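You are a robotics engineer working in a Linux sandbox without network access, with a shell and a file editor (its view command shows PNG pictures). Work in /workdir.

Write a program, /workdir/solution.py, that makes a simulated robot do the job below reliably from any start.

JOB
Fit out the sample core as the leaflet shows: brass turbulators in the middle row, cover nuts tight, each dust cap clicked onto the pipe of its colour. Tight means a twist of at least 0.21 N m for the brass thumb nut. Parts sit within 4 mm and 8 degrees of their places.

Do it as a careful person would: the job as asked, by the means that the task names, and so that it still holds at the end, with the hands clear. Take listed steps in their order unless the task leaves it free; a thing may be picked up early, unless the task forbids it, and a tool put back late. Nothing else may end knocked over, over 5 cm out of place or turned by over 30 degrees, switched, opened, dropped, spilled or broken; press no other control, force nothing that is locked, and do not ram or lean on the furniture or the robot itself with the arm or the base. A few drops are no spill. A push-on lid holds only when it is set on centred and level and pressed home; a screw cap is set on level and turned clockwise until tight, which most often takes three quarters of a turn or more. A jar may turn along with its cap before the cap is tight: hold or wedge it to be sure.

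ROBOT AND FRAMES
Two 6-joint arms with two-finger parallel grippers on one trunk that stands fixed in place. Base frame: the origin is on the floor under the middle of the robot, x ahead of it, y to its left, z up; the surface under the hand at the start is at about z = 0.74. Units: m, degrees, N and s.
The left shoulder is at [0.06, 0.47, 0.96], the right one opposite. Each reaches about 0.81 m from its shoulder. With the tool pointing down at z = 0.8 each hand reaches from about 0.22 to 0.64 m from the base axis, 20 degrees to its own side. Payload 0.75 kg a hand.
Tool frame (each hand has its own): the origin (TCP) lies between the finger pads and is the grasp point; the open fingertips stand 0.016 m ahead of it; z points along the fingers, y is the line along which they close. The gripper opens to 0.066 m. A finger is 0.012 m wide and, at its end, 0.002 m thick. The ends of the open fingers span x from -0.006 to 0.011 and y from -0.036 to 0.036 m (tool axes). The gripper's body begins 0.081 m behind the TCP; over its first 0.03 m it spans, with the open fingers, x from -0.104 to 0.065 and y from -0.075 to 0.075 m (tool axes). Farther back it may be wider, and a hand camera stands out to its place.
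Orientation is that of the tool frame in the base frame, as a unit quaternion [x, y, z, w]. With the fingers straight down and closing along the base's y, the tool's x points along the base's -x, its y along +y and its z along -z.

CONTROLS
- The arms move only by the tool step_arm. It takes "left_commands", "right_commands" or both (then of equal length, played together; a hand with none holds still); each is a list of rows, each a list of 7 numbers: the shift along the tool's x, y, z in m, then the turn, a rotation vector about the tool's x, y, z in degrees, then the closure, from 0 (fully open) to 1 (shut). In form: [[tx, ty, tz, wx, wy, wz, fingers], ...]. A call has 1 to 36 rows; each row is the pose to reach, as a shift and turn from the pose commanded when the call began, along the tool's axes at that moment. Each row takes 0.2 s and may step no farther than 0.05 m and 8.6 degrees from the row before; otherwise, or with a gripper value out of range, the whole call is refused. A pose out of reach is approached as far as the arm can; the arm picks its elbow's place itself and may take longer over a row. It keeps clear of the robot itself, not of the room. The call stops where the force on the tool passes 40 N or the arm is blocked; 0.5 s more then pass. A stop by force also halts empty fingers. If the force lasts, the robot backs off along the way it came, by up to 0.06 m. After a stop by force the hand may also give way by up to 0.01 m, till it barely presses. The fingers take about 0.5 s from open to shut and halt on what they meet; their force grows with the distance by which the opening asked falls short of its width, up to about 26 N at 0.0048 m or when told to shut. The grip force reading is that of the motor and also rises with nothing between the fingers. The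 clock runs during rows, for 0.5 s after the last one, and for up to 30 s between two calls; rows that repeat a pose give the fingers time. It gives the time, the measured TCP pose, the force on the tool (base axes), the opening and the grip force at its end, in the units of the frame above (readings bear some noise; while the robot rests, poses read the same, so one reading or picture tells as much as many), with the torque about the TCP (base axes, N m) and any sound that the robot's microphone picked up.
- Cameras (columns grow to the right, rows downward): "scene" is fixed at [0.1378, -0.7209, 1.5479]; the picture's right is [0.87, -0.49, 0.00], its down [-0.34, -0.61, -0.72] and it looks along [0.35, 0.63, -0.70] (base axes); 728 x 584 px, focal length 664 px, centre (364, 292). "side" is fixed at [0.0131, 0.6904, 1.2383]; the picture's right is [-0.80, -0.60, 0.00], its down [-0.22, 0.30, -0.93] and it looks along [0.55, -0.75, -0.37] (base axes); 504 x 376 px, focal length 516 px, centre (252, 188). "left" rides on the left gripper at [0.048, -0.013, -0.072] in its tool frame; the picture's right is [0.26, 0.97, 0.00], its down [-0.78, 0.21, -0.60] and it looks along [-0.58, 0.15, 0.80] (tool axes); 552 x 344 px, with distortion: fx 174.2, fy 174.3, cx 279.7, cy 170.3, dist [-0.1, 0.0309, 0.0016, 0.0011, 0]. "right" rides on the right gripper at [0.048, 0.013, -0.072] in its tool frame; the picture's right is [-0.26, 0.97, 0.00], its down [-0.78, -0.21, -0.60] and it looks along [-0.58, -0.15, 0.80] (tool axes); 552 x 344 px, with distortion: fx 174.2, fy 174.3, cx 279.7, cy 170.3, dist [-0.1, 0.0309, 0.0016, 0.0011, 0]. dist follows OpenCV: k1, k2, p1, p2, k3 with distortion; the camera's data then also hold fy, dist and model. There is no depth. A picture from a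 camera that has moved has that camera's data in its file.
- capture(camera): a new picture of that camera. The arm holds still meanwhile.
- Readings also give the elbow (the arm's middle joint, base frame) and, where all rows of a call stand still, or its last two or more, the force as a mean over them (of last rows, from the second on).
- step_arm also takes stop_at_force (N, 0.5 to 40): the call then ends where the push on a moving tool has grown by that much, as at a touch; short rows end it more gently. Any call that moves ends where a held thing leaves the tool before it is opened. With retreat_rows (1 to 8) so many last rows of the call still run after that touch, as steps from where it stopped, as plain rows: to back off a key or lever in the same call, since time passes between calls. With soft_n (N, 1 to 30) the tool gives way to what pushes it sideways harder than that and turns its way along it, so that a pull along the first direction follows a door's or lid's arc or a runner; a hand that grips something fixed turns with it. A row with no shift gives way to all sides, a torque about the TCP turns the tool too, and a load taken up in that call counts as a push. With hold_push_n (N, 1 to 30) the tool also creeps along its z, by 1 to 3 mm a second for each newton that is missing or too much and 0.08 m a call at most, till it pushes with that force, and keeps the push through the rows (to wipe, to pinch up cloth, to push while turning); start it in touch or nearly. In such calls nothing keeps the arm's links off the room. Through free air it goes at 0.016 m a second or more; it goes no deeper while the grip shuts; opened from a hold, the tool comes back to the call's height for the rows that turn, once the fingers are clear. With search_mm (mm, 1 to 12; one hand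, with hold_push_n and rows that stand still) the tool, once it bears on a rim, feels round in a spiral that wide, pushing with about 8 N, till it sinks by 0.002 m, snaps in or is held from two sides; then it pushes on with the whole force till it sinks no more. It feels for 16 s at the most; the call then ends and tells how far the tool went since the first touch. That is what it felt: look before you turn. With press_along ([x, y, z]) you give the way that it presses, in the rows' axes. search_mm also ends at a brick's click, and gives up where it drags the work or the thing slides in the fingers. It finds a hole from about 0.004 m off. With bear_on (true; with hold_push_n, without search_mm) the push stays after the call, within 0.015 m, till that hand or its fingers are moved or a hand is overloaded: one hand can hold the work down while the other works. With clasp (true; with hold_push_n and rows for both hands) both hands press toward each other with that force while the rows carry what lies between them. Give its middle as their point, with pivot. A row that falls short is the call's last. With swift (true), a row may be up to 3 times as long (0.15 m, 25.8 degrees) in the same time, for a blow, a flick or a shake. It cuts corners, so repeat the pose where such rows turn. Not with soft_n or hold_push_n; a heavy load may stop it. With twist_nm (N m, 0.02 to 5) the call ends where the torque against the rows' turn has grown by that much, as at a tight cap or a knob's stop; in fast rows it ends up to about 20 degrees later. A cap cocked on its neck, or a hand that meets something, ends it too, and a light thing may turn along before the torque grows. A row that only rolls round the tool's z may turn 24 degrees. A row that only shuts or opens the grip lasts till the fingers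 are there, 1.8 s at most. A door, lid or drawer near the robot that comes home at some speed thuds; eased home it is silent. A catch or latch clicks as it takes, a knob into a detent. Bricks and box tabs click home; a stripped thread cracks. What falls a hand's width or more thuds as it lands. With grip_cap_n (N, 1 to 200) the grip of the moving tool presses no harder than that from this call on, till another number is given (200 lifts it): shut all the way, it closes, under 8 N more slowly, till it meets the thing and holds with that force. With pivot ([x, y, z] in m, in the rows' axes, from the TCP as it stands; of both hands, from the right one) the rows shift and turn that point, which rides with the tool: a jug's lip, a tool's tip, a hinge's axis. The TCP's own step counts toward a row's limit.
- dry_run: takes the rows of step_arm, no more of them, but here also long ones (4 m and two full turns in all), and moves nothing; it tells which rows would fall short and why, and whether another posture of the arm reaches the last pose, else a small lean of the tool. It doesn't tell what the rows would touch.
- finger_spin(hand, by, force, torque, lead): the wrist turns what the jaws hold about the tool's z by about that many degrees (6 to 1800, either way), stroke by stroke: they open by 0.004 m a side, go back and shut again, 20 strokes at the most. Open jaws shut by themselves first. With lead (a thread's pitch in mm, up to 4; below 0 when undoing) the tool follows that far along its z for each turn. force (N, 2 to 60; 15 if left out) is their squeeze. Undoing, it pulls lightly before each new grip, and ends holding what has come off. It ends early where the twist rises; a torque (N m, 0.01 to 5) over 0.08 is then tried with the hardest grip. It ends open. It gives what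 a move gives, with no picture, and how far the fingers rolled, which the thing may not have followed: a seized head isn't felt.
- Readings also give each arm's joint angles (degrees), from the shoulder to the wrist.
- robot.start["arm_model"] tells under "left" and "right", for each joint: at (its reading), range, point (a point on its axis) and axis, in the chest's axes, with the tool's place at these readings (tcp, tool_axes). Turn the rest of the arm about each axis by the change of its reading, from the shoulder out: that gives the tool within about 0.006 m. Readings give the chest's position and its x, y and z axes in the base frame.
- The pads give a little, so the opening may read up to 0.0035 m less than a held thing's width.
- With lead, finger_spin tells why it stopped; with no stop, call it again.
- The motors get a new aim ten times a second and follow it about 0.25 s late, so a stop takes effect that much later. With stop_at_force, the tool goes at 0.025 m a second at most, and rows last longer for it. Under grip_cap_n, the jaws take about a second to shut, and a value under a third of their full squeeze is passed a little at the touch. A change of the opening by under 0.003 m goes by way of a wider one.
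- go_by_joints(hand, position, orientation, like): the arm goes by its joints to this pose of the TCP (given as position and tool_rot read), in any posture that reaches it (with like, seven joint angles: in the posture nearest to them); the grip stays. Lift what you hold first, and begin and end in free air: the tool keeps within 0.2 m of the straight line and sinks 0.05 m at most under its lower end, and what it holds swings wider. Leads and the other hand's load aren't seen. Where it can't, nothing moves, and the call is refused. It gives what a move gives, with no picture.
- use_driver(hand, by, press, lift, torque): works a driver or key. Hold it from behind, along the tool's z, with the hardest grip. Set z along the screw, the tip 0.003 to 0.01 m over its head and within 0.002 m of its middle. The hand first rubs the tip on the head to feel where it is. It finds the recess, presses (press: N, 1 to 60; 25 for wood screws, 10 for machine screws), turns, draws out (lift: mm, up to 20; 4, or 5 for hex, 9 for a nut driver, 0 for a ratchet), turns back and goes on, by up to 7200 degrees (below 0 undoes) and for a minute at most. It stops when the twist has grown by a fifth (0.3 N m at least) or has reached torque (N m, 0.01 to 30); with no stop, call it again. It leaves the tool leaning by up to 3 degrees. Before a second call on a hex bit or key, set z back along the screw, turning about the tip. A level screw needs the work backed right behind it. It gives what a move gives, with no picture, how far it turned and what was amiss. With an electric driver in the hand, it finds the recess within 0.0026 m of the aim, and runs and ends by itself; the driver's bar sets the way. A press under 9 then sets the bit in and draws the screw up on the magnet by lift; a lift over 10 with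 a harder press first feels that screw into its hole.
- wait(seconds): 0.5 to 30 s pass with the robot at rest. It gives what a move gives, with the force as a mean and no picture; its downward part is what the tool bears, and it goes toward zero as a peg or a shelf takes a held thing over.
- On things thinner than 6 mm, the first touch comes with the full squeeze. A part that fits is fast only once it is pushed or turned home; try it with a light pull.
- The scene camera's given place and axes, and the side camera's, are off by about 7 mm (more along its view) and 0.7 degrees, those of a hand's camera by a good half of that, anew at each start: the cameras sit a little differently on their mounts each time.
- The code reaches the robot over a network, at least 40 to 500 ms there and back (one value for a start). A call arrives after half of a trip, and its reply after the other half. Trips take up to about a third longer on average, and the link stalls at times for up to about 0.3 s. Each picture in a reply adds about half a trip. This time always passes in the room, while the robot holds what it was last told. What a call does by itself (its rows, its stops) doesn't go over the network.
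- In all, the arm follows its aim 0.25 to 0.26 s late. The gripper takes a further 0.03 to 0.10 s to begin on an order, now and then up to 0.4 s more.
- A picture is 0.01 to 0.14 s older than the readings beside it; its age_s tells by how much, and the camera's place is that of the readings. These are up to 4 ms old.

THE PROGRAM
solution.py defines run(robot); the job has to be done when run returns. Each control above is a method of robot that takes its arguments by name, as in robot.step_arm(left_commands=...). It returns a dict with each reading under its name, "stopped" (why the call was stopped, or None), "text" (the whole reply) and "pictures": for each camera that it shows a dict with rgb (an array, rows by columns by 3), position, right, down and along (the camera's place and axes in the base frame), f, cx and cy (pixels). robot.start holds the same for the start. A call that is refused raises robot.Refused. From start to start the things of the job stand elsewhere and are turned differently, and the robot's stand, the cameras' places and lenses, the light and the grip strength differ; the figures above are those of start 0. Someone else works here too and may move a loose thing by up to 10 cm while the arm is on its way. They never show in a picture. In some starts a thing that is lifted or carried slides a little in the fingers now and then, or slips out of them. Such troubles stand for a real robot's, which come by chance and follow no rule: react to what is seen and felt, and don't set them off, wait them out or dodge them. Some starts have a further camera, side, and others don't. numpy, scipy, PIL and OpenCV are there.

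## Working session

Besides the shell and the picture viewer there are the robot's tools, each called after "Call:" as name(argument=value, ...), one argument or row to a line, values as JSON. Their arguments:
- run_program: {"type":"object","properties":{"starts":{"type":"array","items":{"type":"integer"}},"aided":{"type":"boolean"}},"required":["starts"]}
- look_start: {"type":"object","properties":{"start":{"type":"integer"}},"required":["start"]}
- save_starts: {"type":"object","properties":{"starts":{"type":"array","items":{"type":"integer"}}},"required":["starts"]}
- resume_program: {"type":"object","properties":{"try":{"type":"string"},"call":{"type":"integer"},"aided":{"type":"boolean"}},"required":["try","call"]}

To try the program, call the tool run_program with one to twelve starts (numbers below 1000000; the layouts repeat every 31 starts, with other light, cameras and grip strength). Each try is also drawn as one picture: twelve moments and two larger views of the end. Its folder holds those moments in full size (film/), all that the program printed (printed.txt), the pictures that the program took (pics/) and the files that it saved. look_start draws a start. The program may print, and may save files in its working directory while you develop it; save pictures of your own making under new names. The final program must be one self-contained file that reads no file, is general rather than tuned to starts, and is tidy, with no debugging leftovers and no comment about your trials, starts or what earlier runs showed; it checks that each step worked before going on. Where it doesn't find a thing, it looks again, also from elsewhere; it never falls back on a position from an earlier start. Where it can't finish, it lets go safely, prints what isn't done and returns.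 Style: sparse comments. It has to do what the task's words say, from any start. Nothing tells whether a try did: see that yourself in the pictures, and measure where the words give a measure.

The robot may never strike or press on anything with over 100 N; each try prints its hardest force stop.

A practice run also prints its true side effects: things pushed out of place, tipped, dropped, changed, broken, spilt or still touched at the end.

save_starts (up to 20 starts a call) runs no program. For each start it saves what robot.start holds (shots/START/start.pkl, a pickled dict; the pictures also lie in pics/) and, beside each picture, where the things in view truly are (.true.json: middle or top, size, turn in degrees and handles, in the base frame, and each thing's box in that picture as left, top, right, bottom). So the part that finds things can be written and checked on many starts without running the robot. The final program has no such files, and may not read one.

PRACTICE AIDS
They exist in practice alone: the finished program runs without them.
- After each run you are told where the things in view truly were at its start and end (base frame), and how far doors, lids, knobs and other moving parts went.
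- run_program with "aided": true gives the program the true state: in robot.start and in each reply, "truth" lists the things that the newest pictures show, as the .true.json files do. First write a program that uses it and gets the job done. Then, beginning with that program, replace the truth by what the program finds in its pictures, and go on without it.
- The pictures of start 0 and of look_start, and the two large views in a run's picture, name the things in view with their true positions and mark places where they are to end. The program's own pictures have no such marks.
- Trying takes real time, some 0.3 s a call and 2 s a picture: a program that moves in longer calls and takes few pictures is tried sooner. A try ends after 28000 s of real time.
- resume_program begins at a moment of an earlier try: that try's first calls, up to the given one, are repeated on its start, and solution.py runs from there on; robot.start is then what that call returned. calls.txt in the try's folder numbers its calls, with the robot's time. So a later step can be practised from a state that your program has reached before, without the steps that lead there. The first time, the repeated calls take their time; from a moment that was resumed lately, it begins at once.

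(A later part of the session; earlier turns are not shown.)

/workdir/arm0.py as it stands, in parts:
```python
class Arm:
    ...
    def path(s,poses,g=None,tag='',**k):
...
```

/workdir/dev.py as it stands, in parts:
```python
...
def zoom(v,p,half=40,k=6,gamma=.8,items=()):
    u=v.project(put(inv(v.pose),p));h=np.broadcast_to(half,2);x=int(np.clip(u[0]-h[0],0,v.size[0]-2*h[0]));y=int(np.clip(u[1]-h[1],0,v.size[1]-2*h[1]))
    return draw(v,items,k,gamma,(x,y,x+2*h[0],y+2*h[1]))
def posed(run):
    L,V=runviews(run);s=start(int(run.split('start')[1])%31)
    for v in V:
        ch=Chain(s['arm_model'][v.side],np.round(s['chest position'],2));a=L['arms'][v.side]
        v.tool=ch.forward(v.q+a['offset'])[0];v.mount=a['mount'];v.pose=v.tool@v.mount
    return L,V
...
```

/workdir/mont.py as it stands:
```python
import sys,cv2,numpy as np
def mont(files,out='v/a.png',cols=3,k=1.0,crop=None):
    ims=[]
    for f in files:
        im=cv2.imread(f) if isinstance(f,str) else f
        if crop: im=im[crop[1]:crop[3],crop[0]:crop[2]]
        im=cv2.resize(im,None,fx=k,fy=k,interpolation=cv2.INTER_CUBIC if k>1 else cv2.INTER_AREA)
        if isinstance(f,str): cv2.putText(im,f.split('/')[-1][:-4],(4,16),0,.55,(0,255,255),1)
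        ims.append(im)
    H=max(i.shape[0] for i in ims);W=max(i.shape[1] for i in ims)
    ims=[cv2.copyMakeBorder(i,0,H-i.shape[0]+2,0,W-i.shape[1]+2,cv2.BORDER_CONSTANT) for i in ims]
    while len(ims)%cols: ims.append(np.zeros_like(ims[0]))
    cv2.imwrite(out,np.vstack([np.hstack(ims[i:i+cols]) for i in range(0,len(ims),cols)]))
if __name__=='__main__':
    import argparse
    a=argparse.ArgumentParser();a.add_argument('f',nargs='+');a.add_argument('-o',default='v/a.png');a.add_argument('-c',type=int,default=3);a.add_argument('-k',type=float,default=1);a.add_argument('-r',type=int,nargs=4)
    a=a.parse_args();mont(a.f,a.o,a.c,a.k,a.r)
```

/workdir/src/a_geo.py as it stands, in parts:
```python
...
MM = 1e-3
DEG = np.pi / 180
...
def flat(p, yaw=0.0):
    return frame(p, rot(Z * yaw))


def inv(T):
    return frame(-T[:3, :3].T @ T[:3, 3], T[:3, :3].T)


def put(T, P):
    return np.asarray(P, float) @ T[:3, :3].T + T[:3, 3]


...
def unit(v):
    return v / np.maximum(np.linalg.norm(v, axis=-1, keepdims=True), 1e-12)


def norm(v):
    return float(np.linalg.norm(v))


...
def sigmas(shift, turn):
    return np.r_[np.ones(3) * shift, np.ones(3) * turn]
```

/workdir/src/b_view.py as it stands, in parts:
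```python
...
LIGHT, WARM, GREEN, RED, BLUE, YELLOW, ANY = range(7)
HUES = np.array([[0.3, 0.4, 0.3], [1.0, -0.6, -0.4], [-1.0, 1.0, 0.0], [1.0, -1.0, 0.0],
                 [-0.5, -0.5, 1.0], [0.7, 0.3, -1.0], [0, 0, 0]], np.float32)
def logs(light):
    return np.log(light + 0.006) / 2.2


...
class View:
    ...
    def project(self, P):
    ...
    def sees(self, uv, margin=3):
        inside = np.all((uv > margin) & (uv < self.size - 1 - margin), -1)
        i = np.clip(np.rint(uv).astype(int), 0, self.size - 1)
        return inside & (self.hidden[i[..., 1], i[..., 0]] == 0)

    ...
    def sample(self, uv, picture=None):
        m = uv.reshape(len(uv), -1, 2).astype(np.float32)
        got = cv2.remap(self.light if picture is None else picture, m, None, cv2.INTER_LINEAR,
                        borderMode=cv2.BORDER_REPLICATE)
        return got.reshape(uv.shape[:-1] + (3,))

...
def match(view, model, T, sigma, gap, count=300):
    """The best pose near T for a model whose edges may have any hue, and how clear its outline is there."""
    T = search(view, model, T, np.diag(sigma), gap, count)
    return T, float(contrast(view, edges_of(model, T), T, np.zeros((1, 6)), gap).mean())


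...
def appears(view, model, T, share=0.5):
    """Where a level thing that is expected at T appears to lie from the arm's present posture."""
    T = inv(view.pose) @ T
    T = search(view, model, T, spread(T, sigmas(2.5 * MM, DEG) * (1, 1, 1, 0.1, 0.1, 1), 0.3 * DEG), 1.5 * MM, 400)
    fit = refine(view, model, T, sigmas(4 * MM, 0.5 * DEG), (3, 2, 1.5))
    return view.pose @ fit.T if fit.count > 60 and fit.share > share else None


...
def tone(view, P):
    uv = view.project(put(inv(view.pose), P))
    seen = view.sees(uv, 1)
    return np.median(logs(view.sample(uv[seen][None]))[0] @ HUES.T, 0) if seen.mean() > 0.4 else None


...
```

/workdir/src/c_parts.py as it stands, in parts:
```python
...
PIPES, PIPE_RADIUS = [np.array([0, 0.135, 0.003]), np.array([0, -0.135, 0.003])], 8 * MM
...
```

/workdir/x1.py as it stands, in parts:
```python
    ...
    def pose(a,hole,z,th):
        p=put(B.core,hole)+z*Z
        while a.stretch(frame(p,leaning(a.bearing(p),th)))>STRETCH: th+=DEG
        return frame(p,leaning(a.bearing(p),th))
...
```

```bash
cd /workdir; for r in runs/034_*; do echo $r; grep 'INHAND cover' $r/log.txt | sed -e 's/  */ /g' -e 's/\[ /[/g' -e 's/INHAND cover//' | tail -n +3 | cut -c1-130; done
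```

```text
runs/034_start0
[347]  [0.01 0.12 0.03 -0.04 -0.04 0.01] 110 0.80 holes [0.38 0.87 9.1 0.45 0.88 8.82] op 43.6
[352]  [0.02 -0.01 0. 0.01 -0.04 0.05] 107 0.78 holes [0.93 0.71 -2.13 0.86 0.71 -2.03] op 43.6
[354]  [-0.11 -0.12 -0.01 -0.15 0.16 0.04] 99 0.71 holes [-0.51 -0.63 -8.14 0.09 -0.63 -7.07] op 43.6
[356]  [-0.03 -0.09 -0.08 -0.06 0. 0.08] 94 0.68 holes [1.4 0.76 -12.87 1.08 0.76 -12.99] op 43.6
runs/034_start1
[317]  [0.01 0.05 -0.04 0.02 -0.04 0.04] 69 0.67 holes [-0.14 -0.62 5.13 0.77 -0.62 5.51] op 42.6
[324]  [-0.05 0.08 0.02 0.03 -0.15 0.02] 58 0.57 holes [-0.27 0.01 -5.82 -0.23 0.01 -5.63] op 42.6
[326]  [0.09 -0.01 0.09 0.28 -0.14 0.23] 66 0.63 holes [-0.95 0.35 -12.71 0.07 0.35 -12.89] op 42.6
runs/034_start10
[330]  [0. -0.02 0.03 0.04 -0.09 0.03] 67 0.68 holes [0.01 -0.29 10.23 0.12 -0.29 9.97] op 42.8
[336]  [-0.04 0.07 0.13 0.05 0.04 0.09] 67 0.69 holes [0.2 0.62 -4.58 0.4 0.62 -4.4 ] op 42.8
[338]  [-0.16 -0.23 -0.18 -0.54 -0.07 0.43] 62 0.64 holes [0.43 0.85 -12.77 0.67 0.85 -12.91] op 42.7
runs/034_start13
[329]  [-0.05 0.16 -0.09 -0.06 -0.14 -0.02] 94 0.75 holes [0.62 -0.18 9.47 -0.22 -0.18 9.51] op 43.6
[336]  [-0.06 -0.02 0.11 0.09 -0.05 -0.02] 91 0.72 holes [-0.18 0.57 -2.35 0.65 0.58 -3.73] op 43.6
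[338]  [-0.07 0.11 -0.08 -0.19 0.16 -0.13] 87 0.70 holes [-1.26 0.29 -7.35 -1.32 0.29 -6.82] op 43.6
[340]  [-0.2 -0.01 0.03 -0.57 0.81 -0.34] 89 0.71 holes [0.39 0.51 -12.18 0.7 0.51 -11.98] op 43.2
runs/034_start16
[340]  [0. -0.01 -0.02 -0.03 -0. 0.03] 85 0.72 holes [-0.22 -0.77 6.99 0.3 -0.77 8.16] op 42.1
[347]  [0.03 0.05 -0.05 -0.18 0.18 -0.03] 88 0.75 holes [0.38 0.3 -3.87 0.39 0.3 -3.53] op 42.1
[349]  [-0.04 0.14 -0.04 -0.17 0.13 -0.1 ] 82 0.69 holes [-0.19 0.23 -7.39 -0.5 0.23 -6.48] op 42.1
[351]  [-0.08 0. 0. -0.27 0.35 -0.14] 81 0.69 holes [1.15 0.14 -13.3 0.84 0.14 -13.06] op 42.1
runs/034_start17
[321]  [-0.12 0.08 0.3 0.12 0.08 -0.03] 79 0.69 holes [0.42 0.14 7.77 0.43 0.14 7.25] op 42.5
[328]  [0.08 -0.04 -0.3 -0.17 -0.03 -0.04] 86 0.76 holes [-0.16 0.3 -3.41 -0.86 0.31 -3.77] op 42.5
[330]  [0.23 -0.08 -0.41 -0.06 -0.2 -0.15] 81 0.72 holes [-1.37 -1.08 -6.02 -1.28 -1.08 -6.31] op 42.5
[332]  [0.24 -0.1 -0.4 -0.04 -0.2 -0.21] 85 0.75 holes [-1.12 -0.73 -12.29 -1.26 -0.73 -12.39] op 42.5
runs/034_start23
[340]  [0.02 0.11 -0.21 -0.19 0.01 -0.05] 92 0.71 holes [-0.13 -0.41 5.05 -0.36 -0.4 6.15] op 42.6
[347]  [0.01 -0.04 0.09 -0.02 0.13 -0.03] 98 0.75 holes [2.07 -0.09 -0.99 1.53 -0.09 -1.93] op 42.6
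[349]  [0.17 0.14 0.02 1.5 -1.42 -0.54] 90 0.71 holes [2.41 1.33 -0.9 0.81 1.41 -5.9 ] op 42.5
[351]  [0.27 0.26 -0.06 2.14 -2.16 -0.89] 90 0.71 holes [2.34 -0.44 -1.55 -0.04 -0.3 -7.84] op 42.8
[353]  [0.06 0.21 -0.07 2.18 -1.65 -1.15] 91 0.72 holes [1.36 1.16 -4.94 -0.39 1.26 -10.53] op 42.8
[355]  [-0.39 0.08 0. 1. 0.3 -1.46] 95 0.75 holes [0.8 1.01 -10.6 -0.91 1.03 -12.98] op 42.8
runs/034_start24
[387]  [0.02 -0.01 -0.05 -0.01 0.01 -0.01] 176 0.90 holes [-0.02 0.27 8.25 0.05 0.27 8.13] op 43.3
[393]  [0.06 0.03 -0. 0.32 -0.41 0.26] 178 0.91 holes [1.06 0.12 -1.48 1.47 0.13 -3.42] op 43.3
[395]  [0.1 0.03 0.01 0.55 -0.67 0.38] 158 0.81 holes [-1.4 -0.01 -9.28 -0.01 0. -11.13] op 43.3
[397]  [0. -0.08 0.14 -0.09 -0.17 0.45] 150 0.77 holes [0.38 0.47 -12.73 1.26 0.47 -13.3 ] op 43.3
runs/034_start25
[322]  [-0.01 0.05 -0.01 -0.05 0.08 -0.06] 94 0.77 holes [-0.17 0.73 7.83 -0.22 0.73 8.1 ] op 42.4
[328]  [-0.16 -0.17 0.03 -0.65 0.4 -0.11] 82 0.67 holes [0.61 0.6 -1.85 0.14 0.6 -1.53] op 42.4
[330]  [-0.13 -0.18 0.02 -0.44 0.26 -0.11] 79 0.64 holes [-0.93 -1.11 -10.74 -1.39 -1.11 -9.75] op 42.4
[332]  [-0.05 -0.07 -0.03 -0.3 -0.06 -0.08] 88 0.72 holes [0.7 0.05 -13.02 0.77 0.05 -12.86] op 42.4
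runs/034_start30
[422]  [0.01 0.04 -0.02 -0.02 0.01 -0.01] 128 0.88 holes [-0.26 0.48 9.54 -0.59 0.48 9.12] op 43.7
[429]  [0.08 -0.12 -0.01 0.13 -0.2 0.11] 129 0.88 holes [0.7 0.75 -1.6 0.89 0.75 -2.31] op 43.7
[431]  [-0.09 -0.38 -0.05 -0.09 0.11 0.26] 109 0.75 holes [-0.64 -1.17 -9.25 0.03 -1.17 -7.84] op 43.6
[433]  [-0.17 -0.09 -0.02 -0.22 0.24 0.2 ] 102 0.70 holes [-0.39 0.53 -12.48 -0.34 0.54 -12.78] op 43.6
runs/034_start4
[343]  [-0.02 -0.02 0.06 0.03 0.05 0.02] 94 0.71 holes [0.24 0.45 7.19 0.1 0.45 7. ] op 42.2
[350]  [-0.01 -0.08 -0. -0.15 0.13 -0.02] 94 0.71 holes [0.16 0.94 -2.12 1.03 0.95 -2.21] op 42.2
[352]  [0.16 0.24 -0.04 0.48 -0.62 0.08] 81 0.62 holes [-1.2 -0.93 -12.16 -0.78 -0.93 -12.43] op 42.2
[354]  [0.15 0.15 -0.12 0.22 -0.32 -0.04] 79 0.59 holes [-1.46 0.54 -11.43 -0.12 0.55 -12.6 ] op 42.2
runs/034_start8
[387]  [-0.02 0.04 -0. -0. 0.02 0.01] 108 0.71 holes [1.05 -0.89 6.79 0.97 -0.89 6.88] op 43.1
[393]  [-0.12 -0.06 0. 0.01 0.61 0.24] 109 0.71 holes [1.32 0.72 0.19 1.61 0.72 -0.93] op 43.1
[395]  [-0.75 -0.34 0.07 -0.24 4.26 1.32] 104 0.65 holes [-2.02 1.69 -0.42 3.71 1.79 0.16] op 42.8
[397]  [0.5 1.04 -0.14 0.08 4.3 3.97] 111 0.66 holes [-4.6 1.68 3.2 7.01 2.1 0.74] op 42.5
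[399]  [0.63 0.94 -0.12 0.06 4.26 4.39] 105 0.63 holes [-4.47 1.22 0.25 10.63 1.89 0.58] op 42.5
[401]  [0.64 1.04 -0.12 -0.02 4.12 4.38] 111 0.66 holes [-3.76 2.18 0.77 11.3 2.85 0.7 ] op 42.5
[403]  [0.71 0.7 -0.14 0.04 4.05 4.41] 110 0.66 holes [-5.33 2.95 0.62 10.32 3.68 0.18] op 42.1
[406]  [0.49 0.78 0.09 0.04 4.56 4.66] 104 0.62 holes [-5.84 3.1 0.66 10.65 3.9 0.47] op 42.1
```

```bash
cd /workdir; cat > t67.py <<'E'
from dev import *
ims=[];P=[];A=[]
for run in sorted(os.path.basename(r) for r in glob.glob('runs/034_*')):
    L,V=posed(run)
    for v in V:
        if 'row' not in v.log:continue
        out=[];items=[]
        T=appears(v,core_model,L['core'],.3)
        if T is not None:v.pose=L['core']@inv(T)@v.pose
        for k,(p,yaw,metal) in enumerate(v.log['row']):
            yaws=yaw+np.array([-12,12])*DEG if metal else np.array([0,60,120])*DEG
            T1,clear=max((match(v,tab_model,inv(v.pose)@flat(p,y),np.array([1,1,.5,.5,.5,8])*sigmas(MM,DEG),.8*MM,100) for y in yaws),key=lambda f:f[1])
            (P if metal else A).append(clear)
            t=tone(v,put(v.pose@T1,[(x*MM,0,z*MM) for x in(-8,-4,0,4,8) for z in(5,8,11)]))
            out.append('%s%.2f'%((metal or '.')[0],clear)+('' if t is None or not metal else '/%.2f'%t[YELLOW]));items.append((tab_model,T1))
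        print(run[4:],v.side[0],T is not None,' '.join(out))
        if len(ims)<6 and v.log['row'][-1][2]:ims.append(zoom(v,L['core'][:3,3],(130,80),2.5))
print(np.percentile(P,[0,1,5,50]),np.percentile(A,[50,90,99,100]))
mont(ims,cols=3)
E
python t67.py
```

```text
start0 l True s0.89/0.26 s0.76/0.19 s0.86/0.23 s0.82/0.25 .0.45 .0.51 .0.47 .0.36 .0.48 .0.54 .0.25
start0 l True s0.46/0.27 s0.79/0.20 s0.86/0.24 s0.83/0.25 b0.85/0.66 b0.93/0.83 b0.88/0.67 .0.36 .0.50 .0.52 .0.42
start0 l True s0.46/0.27 s0.53/0.22 s0.84/0.24 s0.81/0.26 b0.59/0.76 b0.95/0.92 b0.91/0.72 s0.80/0.22 s0.84/0.10 s0.87/0.09 s0.84/0.23
start1 l True s0.78/0.24 s0.75/0.13 s0.70/0.20 s0.83/0.23 .0.54 .0.53 .0.48 .0.45 .0.51 .0.38 .0.25
start1 l True s0.64/0.11 s0.70/0.23 s0.67/0.23 s0.76/0.23 b0.78/0.49 b0.86/0.79 b0.85/0.77 .0.43 .0.53 .0.52 .0.46
start1 l True s0.27 s0.44/0.23 s0.72/0.25 s0.74/0.25 b0.77/0.69 b0.86/0.83 b0.87/0.82 s0.61/0.09 s0.80/0.14 s0.86/0.23 s0.88/0.27
start10 l True s0.53/0.18 s0.67/0.11 s0.74/0.20 s0.81/0.19 .0.50 .0.52 .0.44 .0.46 .0.49 .0.38 .0.25
start10 l True s0.55/0.19 s0.63/0.19 s0.73/0.21 s0.71/0.22 b0.69/0.55 b0.80/0.80 b0.88/0.82 .0.42 .0.52 .0.50 .0.44
start10 l True s0.29 s0.30 s0.72/0.23 s0.72/0.25 b0.43/0.48 b0.80/0.85 b0.84/0.83 s0.53/0.10 s0.74/0.12 s0.79/0.11 s0.82/0.20
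start13 l True s0.86/0.13 s0.65/0.11 s0.62/0.09 s0.76/0.07 .0.45 .0.50 .0.53 .0.33 .0.50 .0.49 .0.25
start13 l True s0.84/0.13 s0.71/0.09 s0.64/0.10 s0.77/0.09 b0.82/0.61 b0.82/0.59 b0.84/0.63 .0.31 .0.48 .0.51 .0.50
start13 l True s0.49/0.13 s0.66/0.11 s0.66/0.10 s0.76/0.10 b0.75/0.67 b0.86/0.68 b0.86/0.65 s0.54/0.06 s0.69/0.05 s0.82/0.01 s0.82/0.03
start16 l True s0.89/0.27 s0.74/0.22 s0.84/0.12 s0.87/0.07 .0.44 .0.50 .0.52 .0.36 .0.48 .0.52 .0.25
start16 l True s0.90/0.27 s0.79/0.24 s0.74/0.20 s0.89/0.09 b0.90/0.73 b0.87/0.73 b0.91/0.78 .0.37 .0.51 .0.50 .0.42
start16 l True s0.50/0.28 s0.69/0.25 s0.73/0.22 s0.87/0.16 b0.83/0.84 b0.89/0.77 b0.93/0.79 s0.72/0.10 s0.84/0.14 s0.90/0.15 s0.88/0.14
start17 l True s0.77/0.13 s0.75/0.04 s0.84/0.07 s0.84/0.14 .0.51 .0.53 .0.43 .0.44 .0.52 .0.25 .0.25
start17 l True s0.41/0.17 s0.71/0.08 s0.77/0.10 s0.79/0.15 b0.58/0.36 b0.88/0.74 b0.94/0.82 .0.41 .0.53 .0.51 .0.38
start17 l True s0.36 s0.33 s0.79/0.15 s0.79/0.16 b0.47/0.65 b0.90/0.81 b0.93/0.89 s0.62/0.04 s0.83/0.05 s0.88/0.13 s0.84/0.17
start23 l True s0.89/0.24 s0.72/0.17 s0.76/0.15 s0.82/0.16 .0.49 .0.49 .0.49 .0.35 .0.49 .0.48 .0.25
start23 l True s0.71/0.24 s0.78/0.20 s0.75/0.20 s0.76/0.20 b0.57/0.29 b0.88/0.77 b0.84/0.61 .0.38 .0.50 .0.50 .0.46
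start23 l True s0.36 s0.37/0.21 s0.75/0.22 s0.75/0.20 b0.43/0.47 b0.91/0.83 b0.85/0.70 s0.65/0.05 s0.75/0.09 s0.85/0.13 s0.85/0.20
start24 l True s0.88/0.22 s0.86/0.23 s0.83/0.23 s0.87/0.18 .0.30 .0.43 .0.49 .0.21 .0.42 .0.48 .0.45
start24 l True s0.87/0.26 s0.83/0.23 s0.82/0.23 s0.82/0.21 b0.97/0.98 b0.78/0.42 b0.86/0.46 .0.21 .0.46 .0.53 .0.53
start24 l True s0.70/0.25 s0.81/0.22 s0.80/0.23 s0.76/0.22 b0.96/0.94 b0.83/0.62 b0.83/0.58 s0.91/0.20 s0.73/0.08 s0.87/0.18 s0.86/0.18
start25 l True s0.62/0.10 s0.80/0.10 s0.85/0.14 s0.88/0.11 .0.49 .0.54 .0.45 .0.46 .0.52 .0.45 .0.25
start25 l True s0.44/0.15 s0.83/0.13 s0.79/0.15 s0.84/0.12 b0.90/0.61 b0.93/0.77 b0.95/0.74 .0.43 .0.53 .0.51 .0.39
start25 l True s0.47/0.15 s0.45/0.15 s0.82/0.17 s0.83/0.14 b0.60/0.73 b0.92/0.79 b0.94/0.78 s0.70/0.01 s0.86/0.02 s0.90/0.05 s0.88/0.14
start30 l True s0.86/0.22 s0.86/0.23 s0.78/0.21 s0.73/0.22 .0.38 .0.46 .0.51 .0.19 .0.44 .0.48 .0.41
start30 l True s0.81/0.22 s0.81/0.22 s0.74/0.22 s0.75/0.23 b0.95/0.92 b0.80/0.52 b0.79/0.63 .0.27 .0.50 .0.58 .0.48
start30 l True s0.41/0.21 s0.78/0.24 s0.73/0.23 s0.74/0.23 b0.89/0.80 b0.67/0.39 b0.80/0.69 s0.87/0.24 s0.74/0.15 s0.84/0.16 s0.80/0.19
start4 l True s0.87/0.23 s0.65/0.12 s0.74/0.09 s0.74/0.23 .0.47 .0.50 .0.54 .0.35 .0.50 .0.51 .0.44
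start4 l True s0.84/0.23 s0.65/0.19 s0.57/0.12 s0.76/0.24 b0.76/0.66 b0.83/0.76 b0.88/0.75 .0.38 .0.53 .0.53 .0.55
start4 l True s0.29 s0.44/0.21 s0.52/0.13 s0.75/0.24 b0.75/0.68 b0.85/0.82 b0.82/0.79 s0.69/0.13 s0.77/0.12 s0.80/0.16 s0.82/0.22
start8 l True s0.86/0.28 s0.86/0.29 s0.81/0.28 s0.77/0.29 .0.39 .0.48 .0.50 .0.21 .0.42 .0.49 .0.44
start8 l True s0.80/0.26 s0.86/0.28 s0.78/0.30 s0.75/0.30 b0.97/0.97 b0.86/0.52 b0.84/0.49 .0.28 .0.49 .0.58 .0.50
start8 l True s0.33 s0.84/0.28 s0.77/0.30 s0.77/0.30 b0.96/0.95 b0.82/0.50 b0.87/0.67 s0.90/0.29 s0.85/0.20 s0.88/0.25 s0.84/0.28
[0.27 0.3  0.44 0.8 ] [0.48 0.53 0.57 0.58]
```

View /workdir/v/a.png

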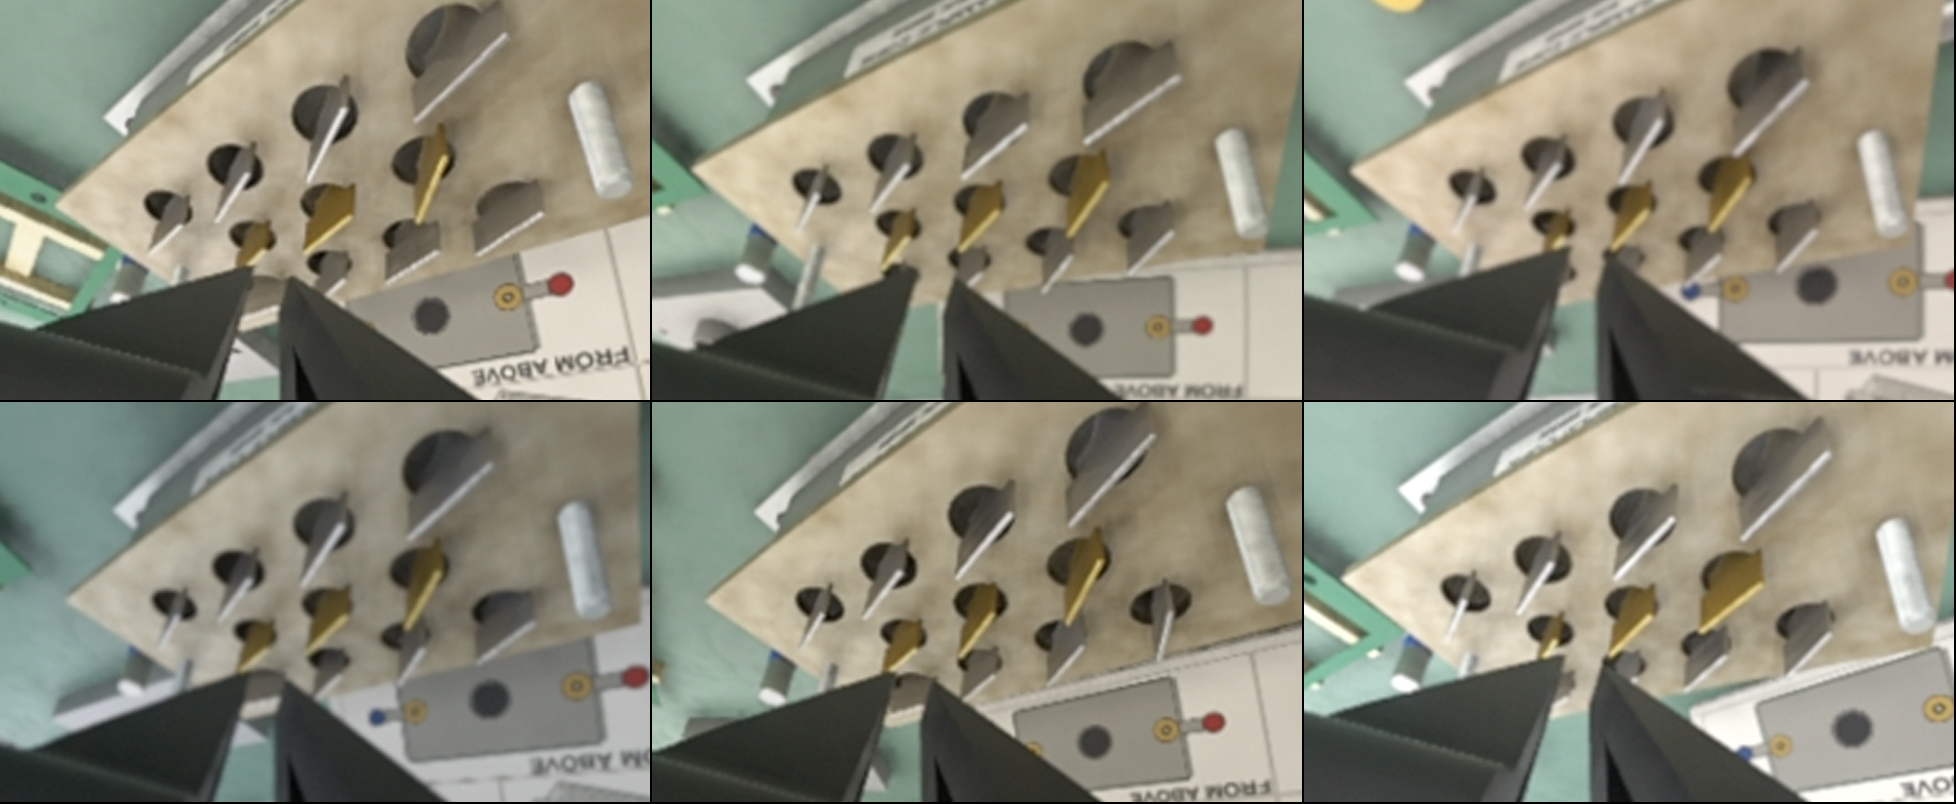

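```bash
cd /workdir; cat > t68.py <<'E'
from dev import *
ims=[]
for run in ['034_start0','034_start1','034_start13','034_start24']:
    L,V=posed(run);k=0
    for v in V[:19]:
        for pipe in PIPES:
            p=put(L['core'],pipe);eye=v.pose[:3,3];d=unit((eye-p)*(X+Y))
            if (eye-p)@unit(pipe*Y)<-.0:continue
            zs=np.arange(0,-70,-3)*MM
            uv=v.project(put(inv(v.pose),p+PIPE_RADIUS*d+zs[:,None]*Z))
            if not v.sees(uv).all():continue
            h=logs(v.sample(uv[None]))[0]@HUES.T
            k+=1
            if k%4==1:
                print(run,v.n,v.side,pipe[1],'%.2f'%norm(eye-p),np.round(10*(h[:,RED]-h[:,BLUE])).astype(int))
                if len(ims)<12:ims.append(zoom(v,p-.03*Z,40,4))
mont(ims,cols=6)
E
python t68.py
```

```text
034_start0 17 right -0.135 0.30 [  0   0   0  -1  -1  -1  -3  -7 -13 -13  -9  -3  -1  -1  -1  -1  -2  -2  -2  -2  -2  -2  -2  -2]
034_start1 9 right -0.135 0.26 [ -1  -2  -2  -2  -2  -2  -4  -9 -15 -14  -9  -3  -2  -2  -2  -2  -2  -2  -2  -3  -3  -3  -3  -3]
034_start13 46 left 0.135 0.36 [-1 -1 -1  0  0  1  5 11 14 10  4  0 -2 -2 -2 -3 -3 -3 -3 -3 -3 -3 -3 -3]
034_start24 38 left 0.135 0.25 [ 0  0 -1 -1  0  1  5 10 15 15  9  4  0 -1 -1 -2 -2 -2 -2 -2 -2 -2 -2 -2]
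```

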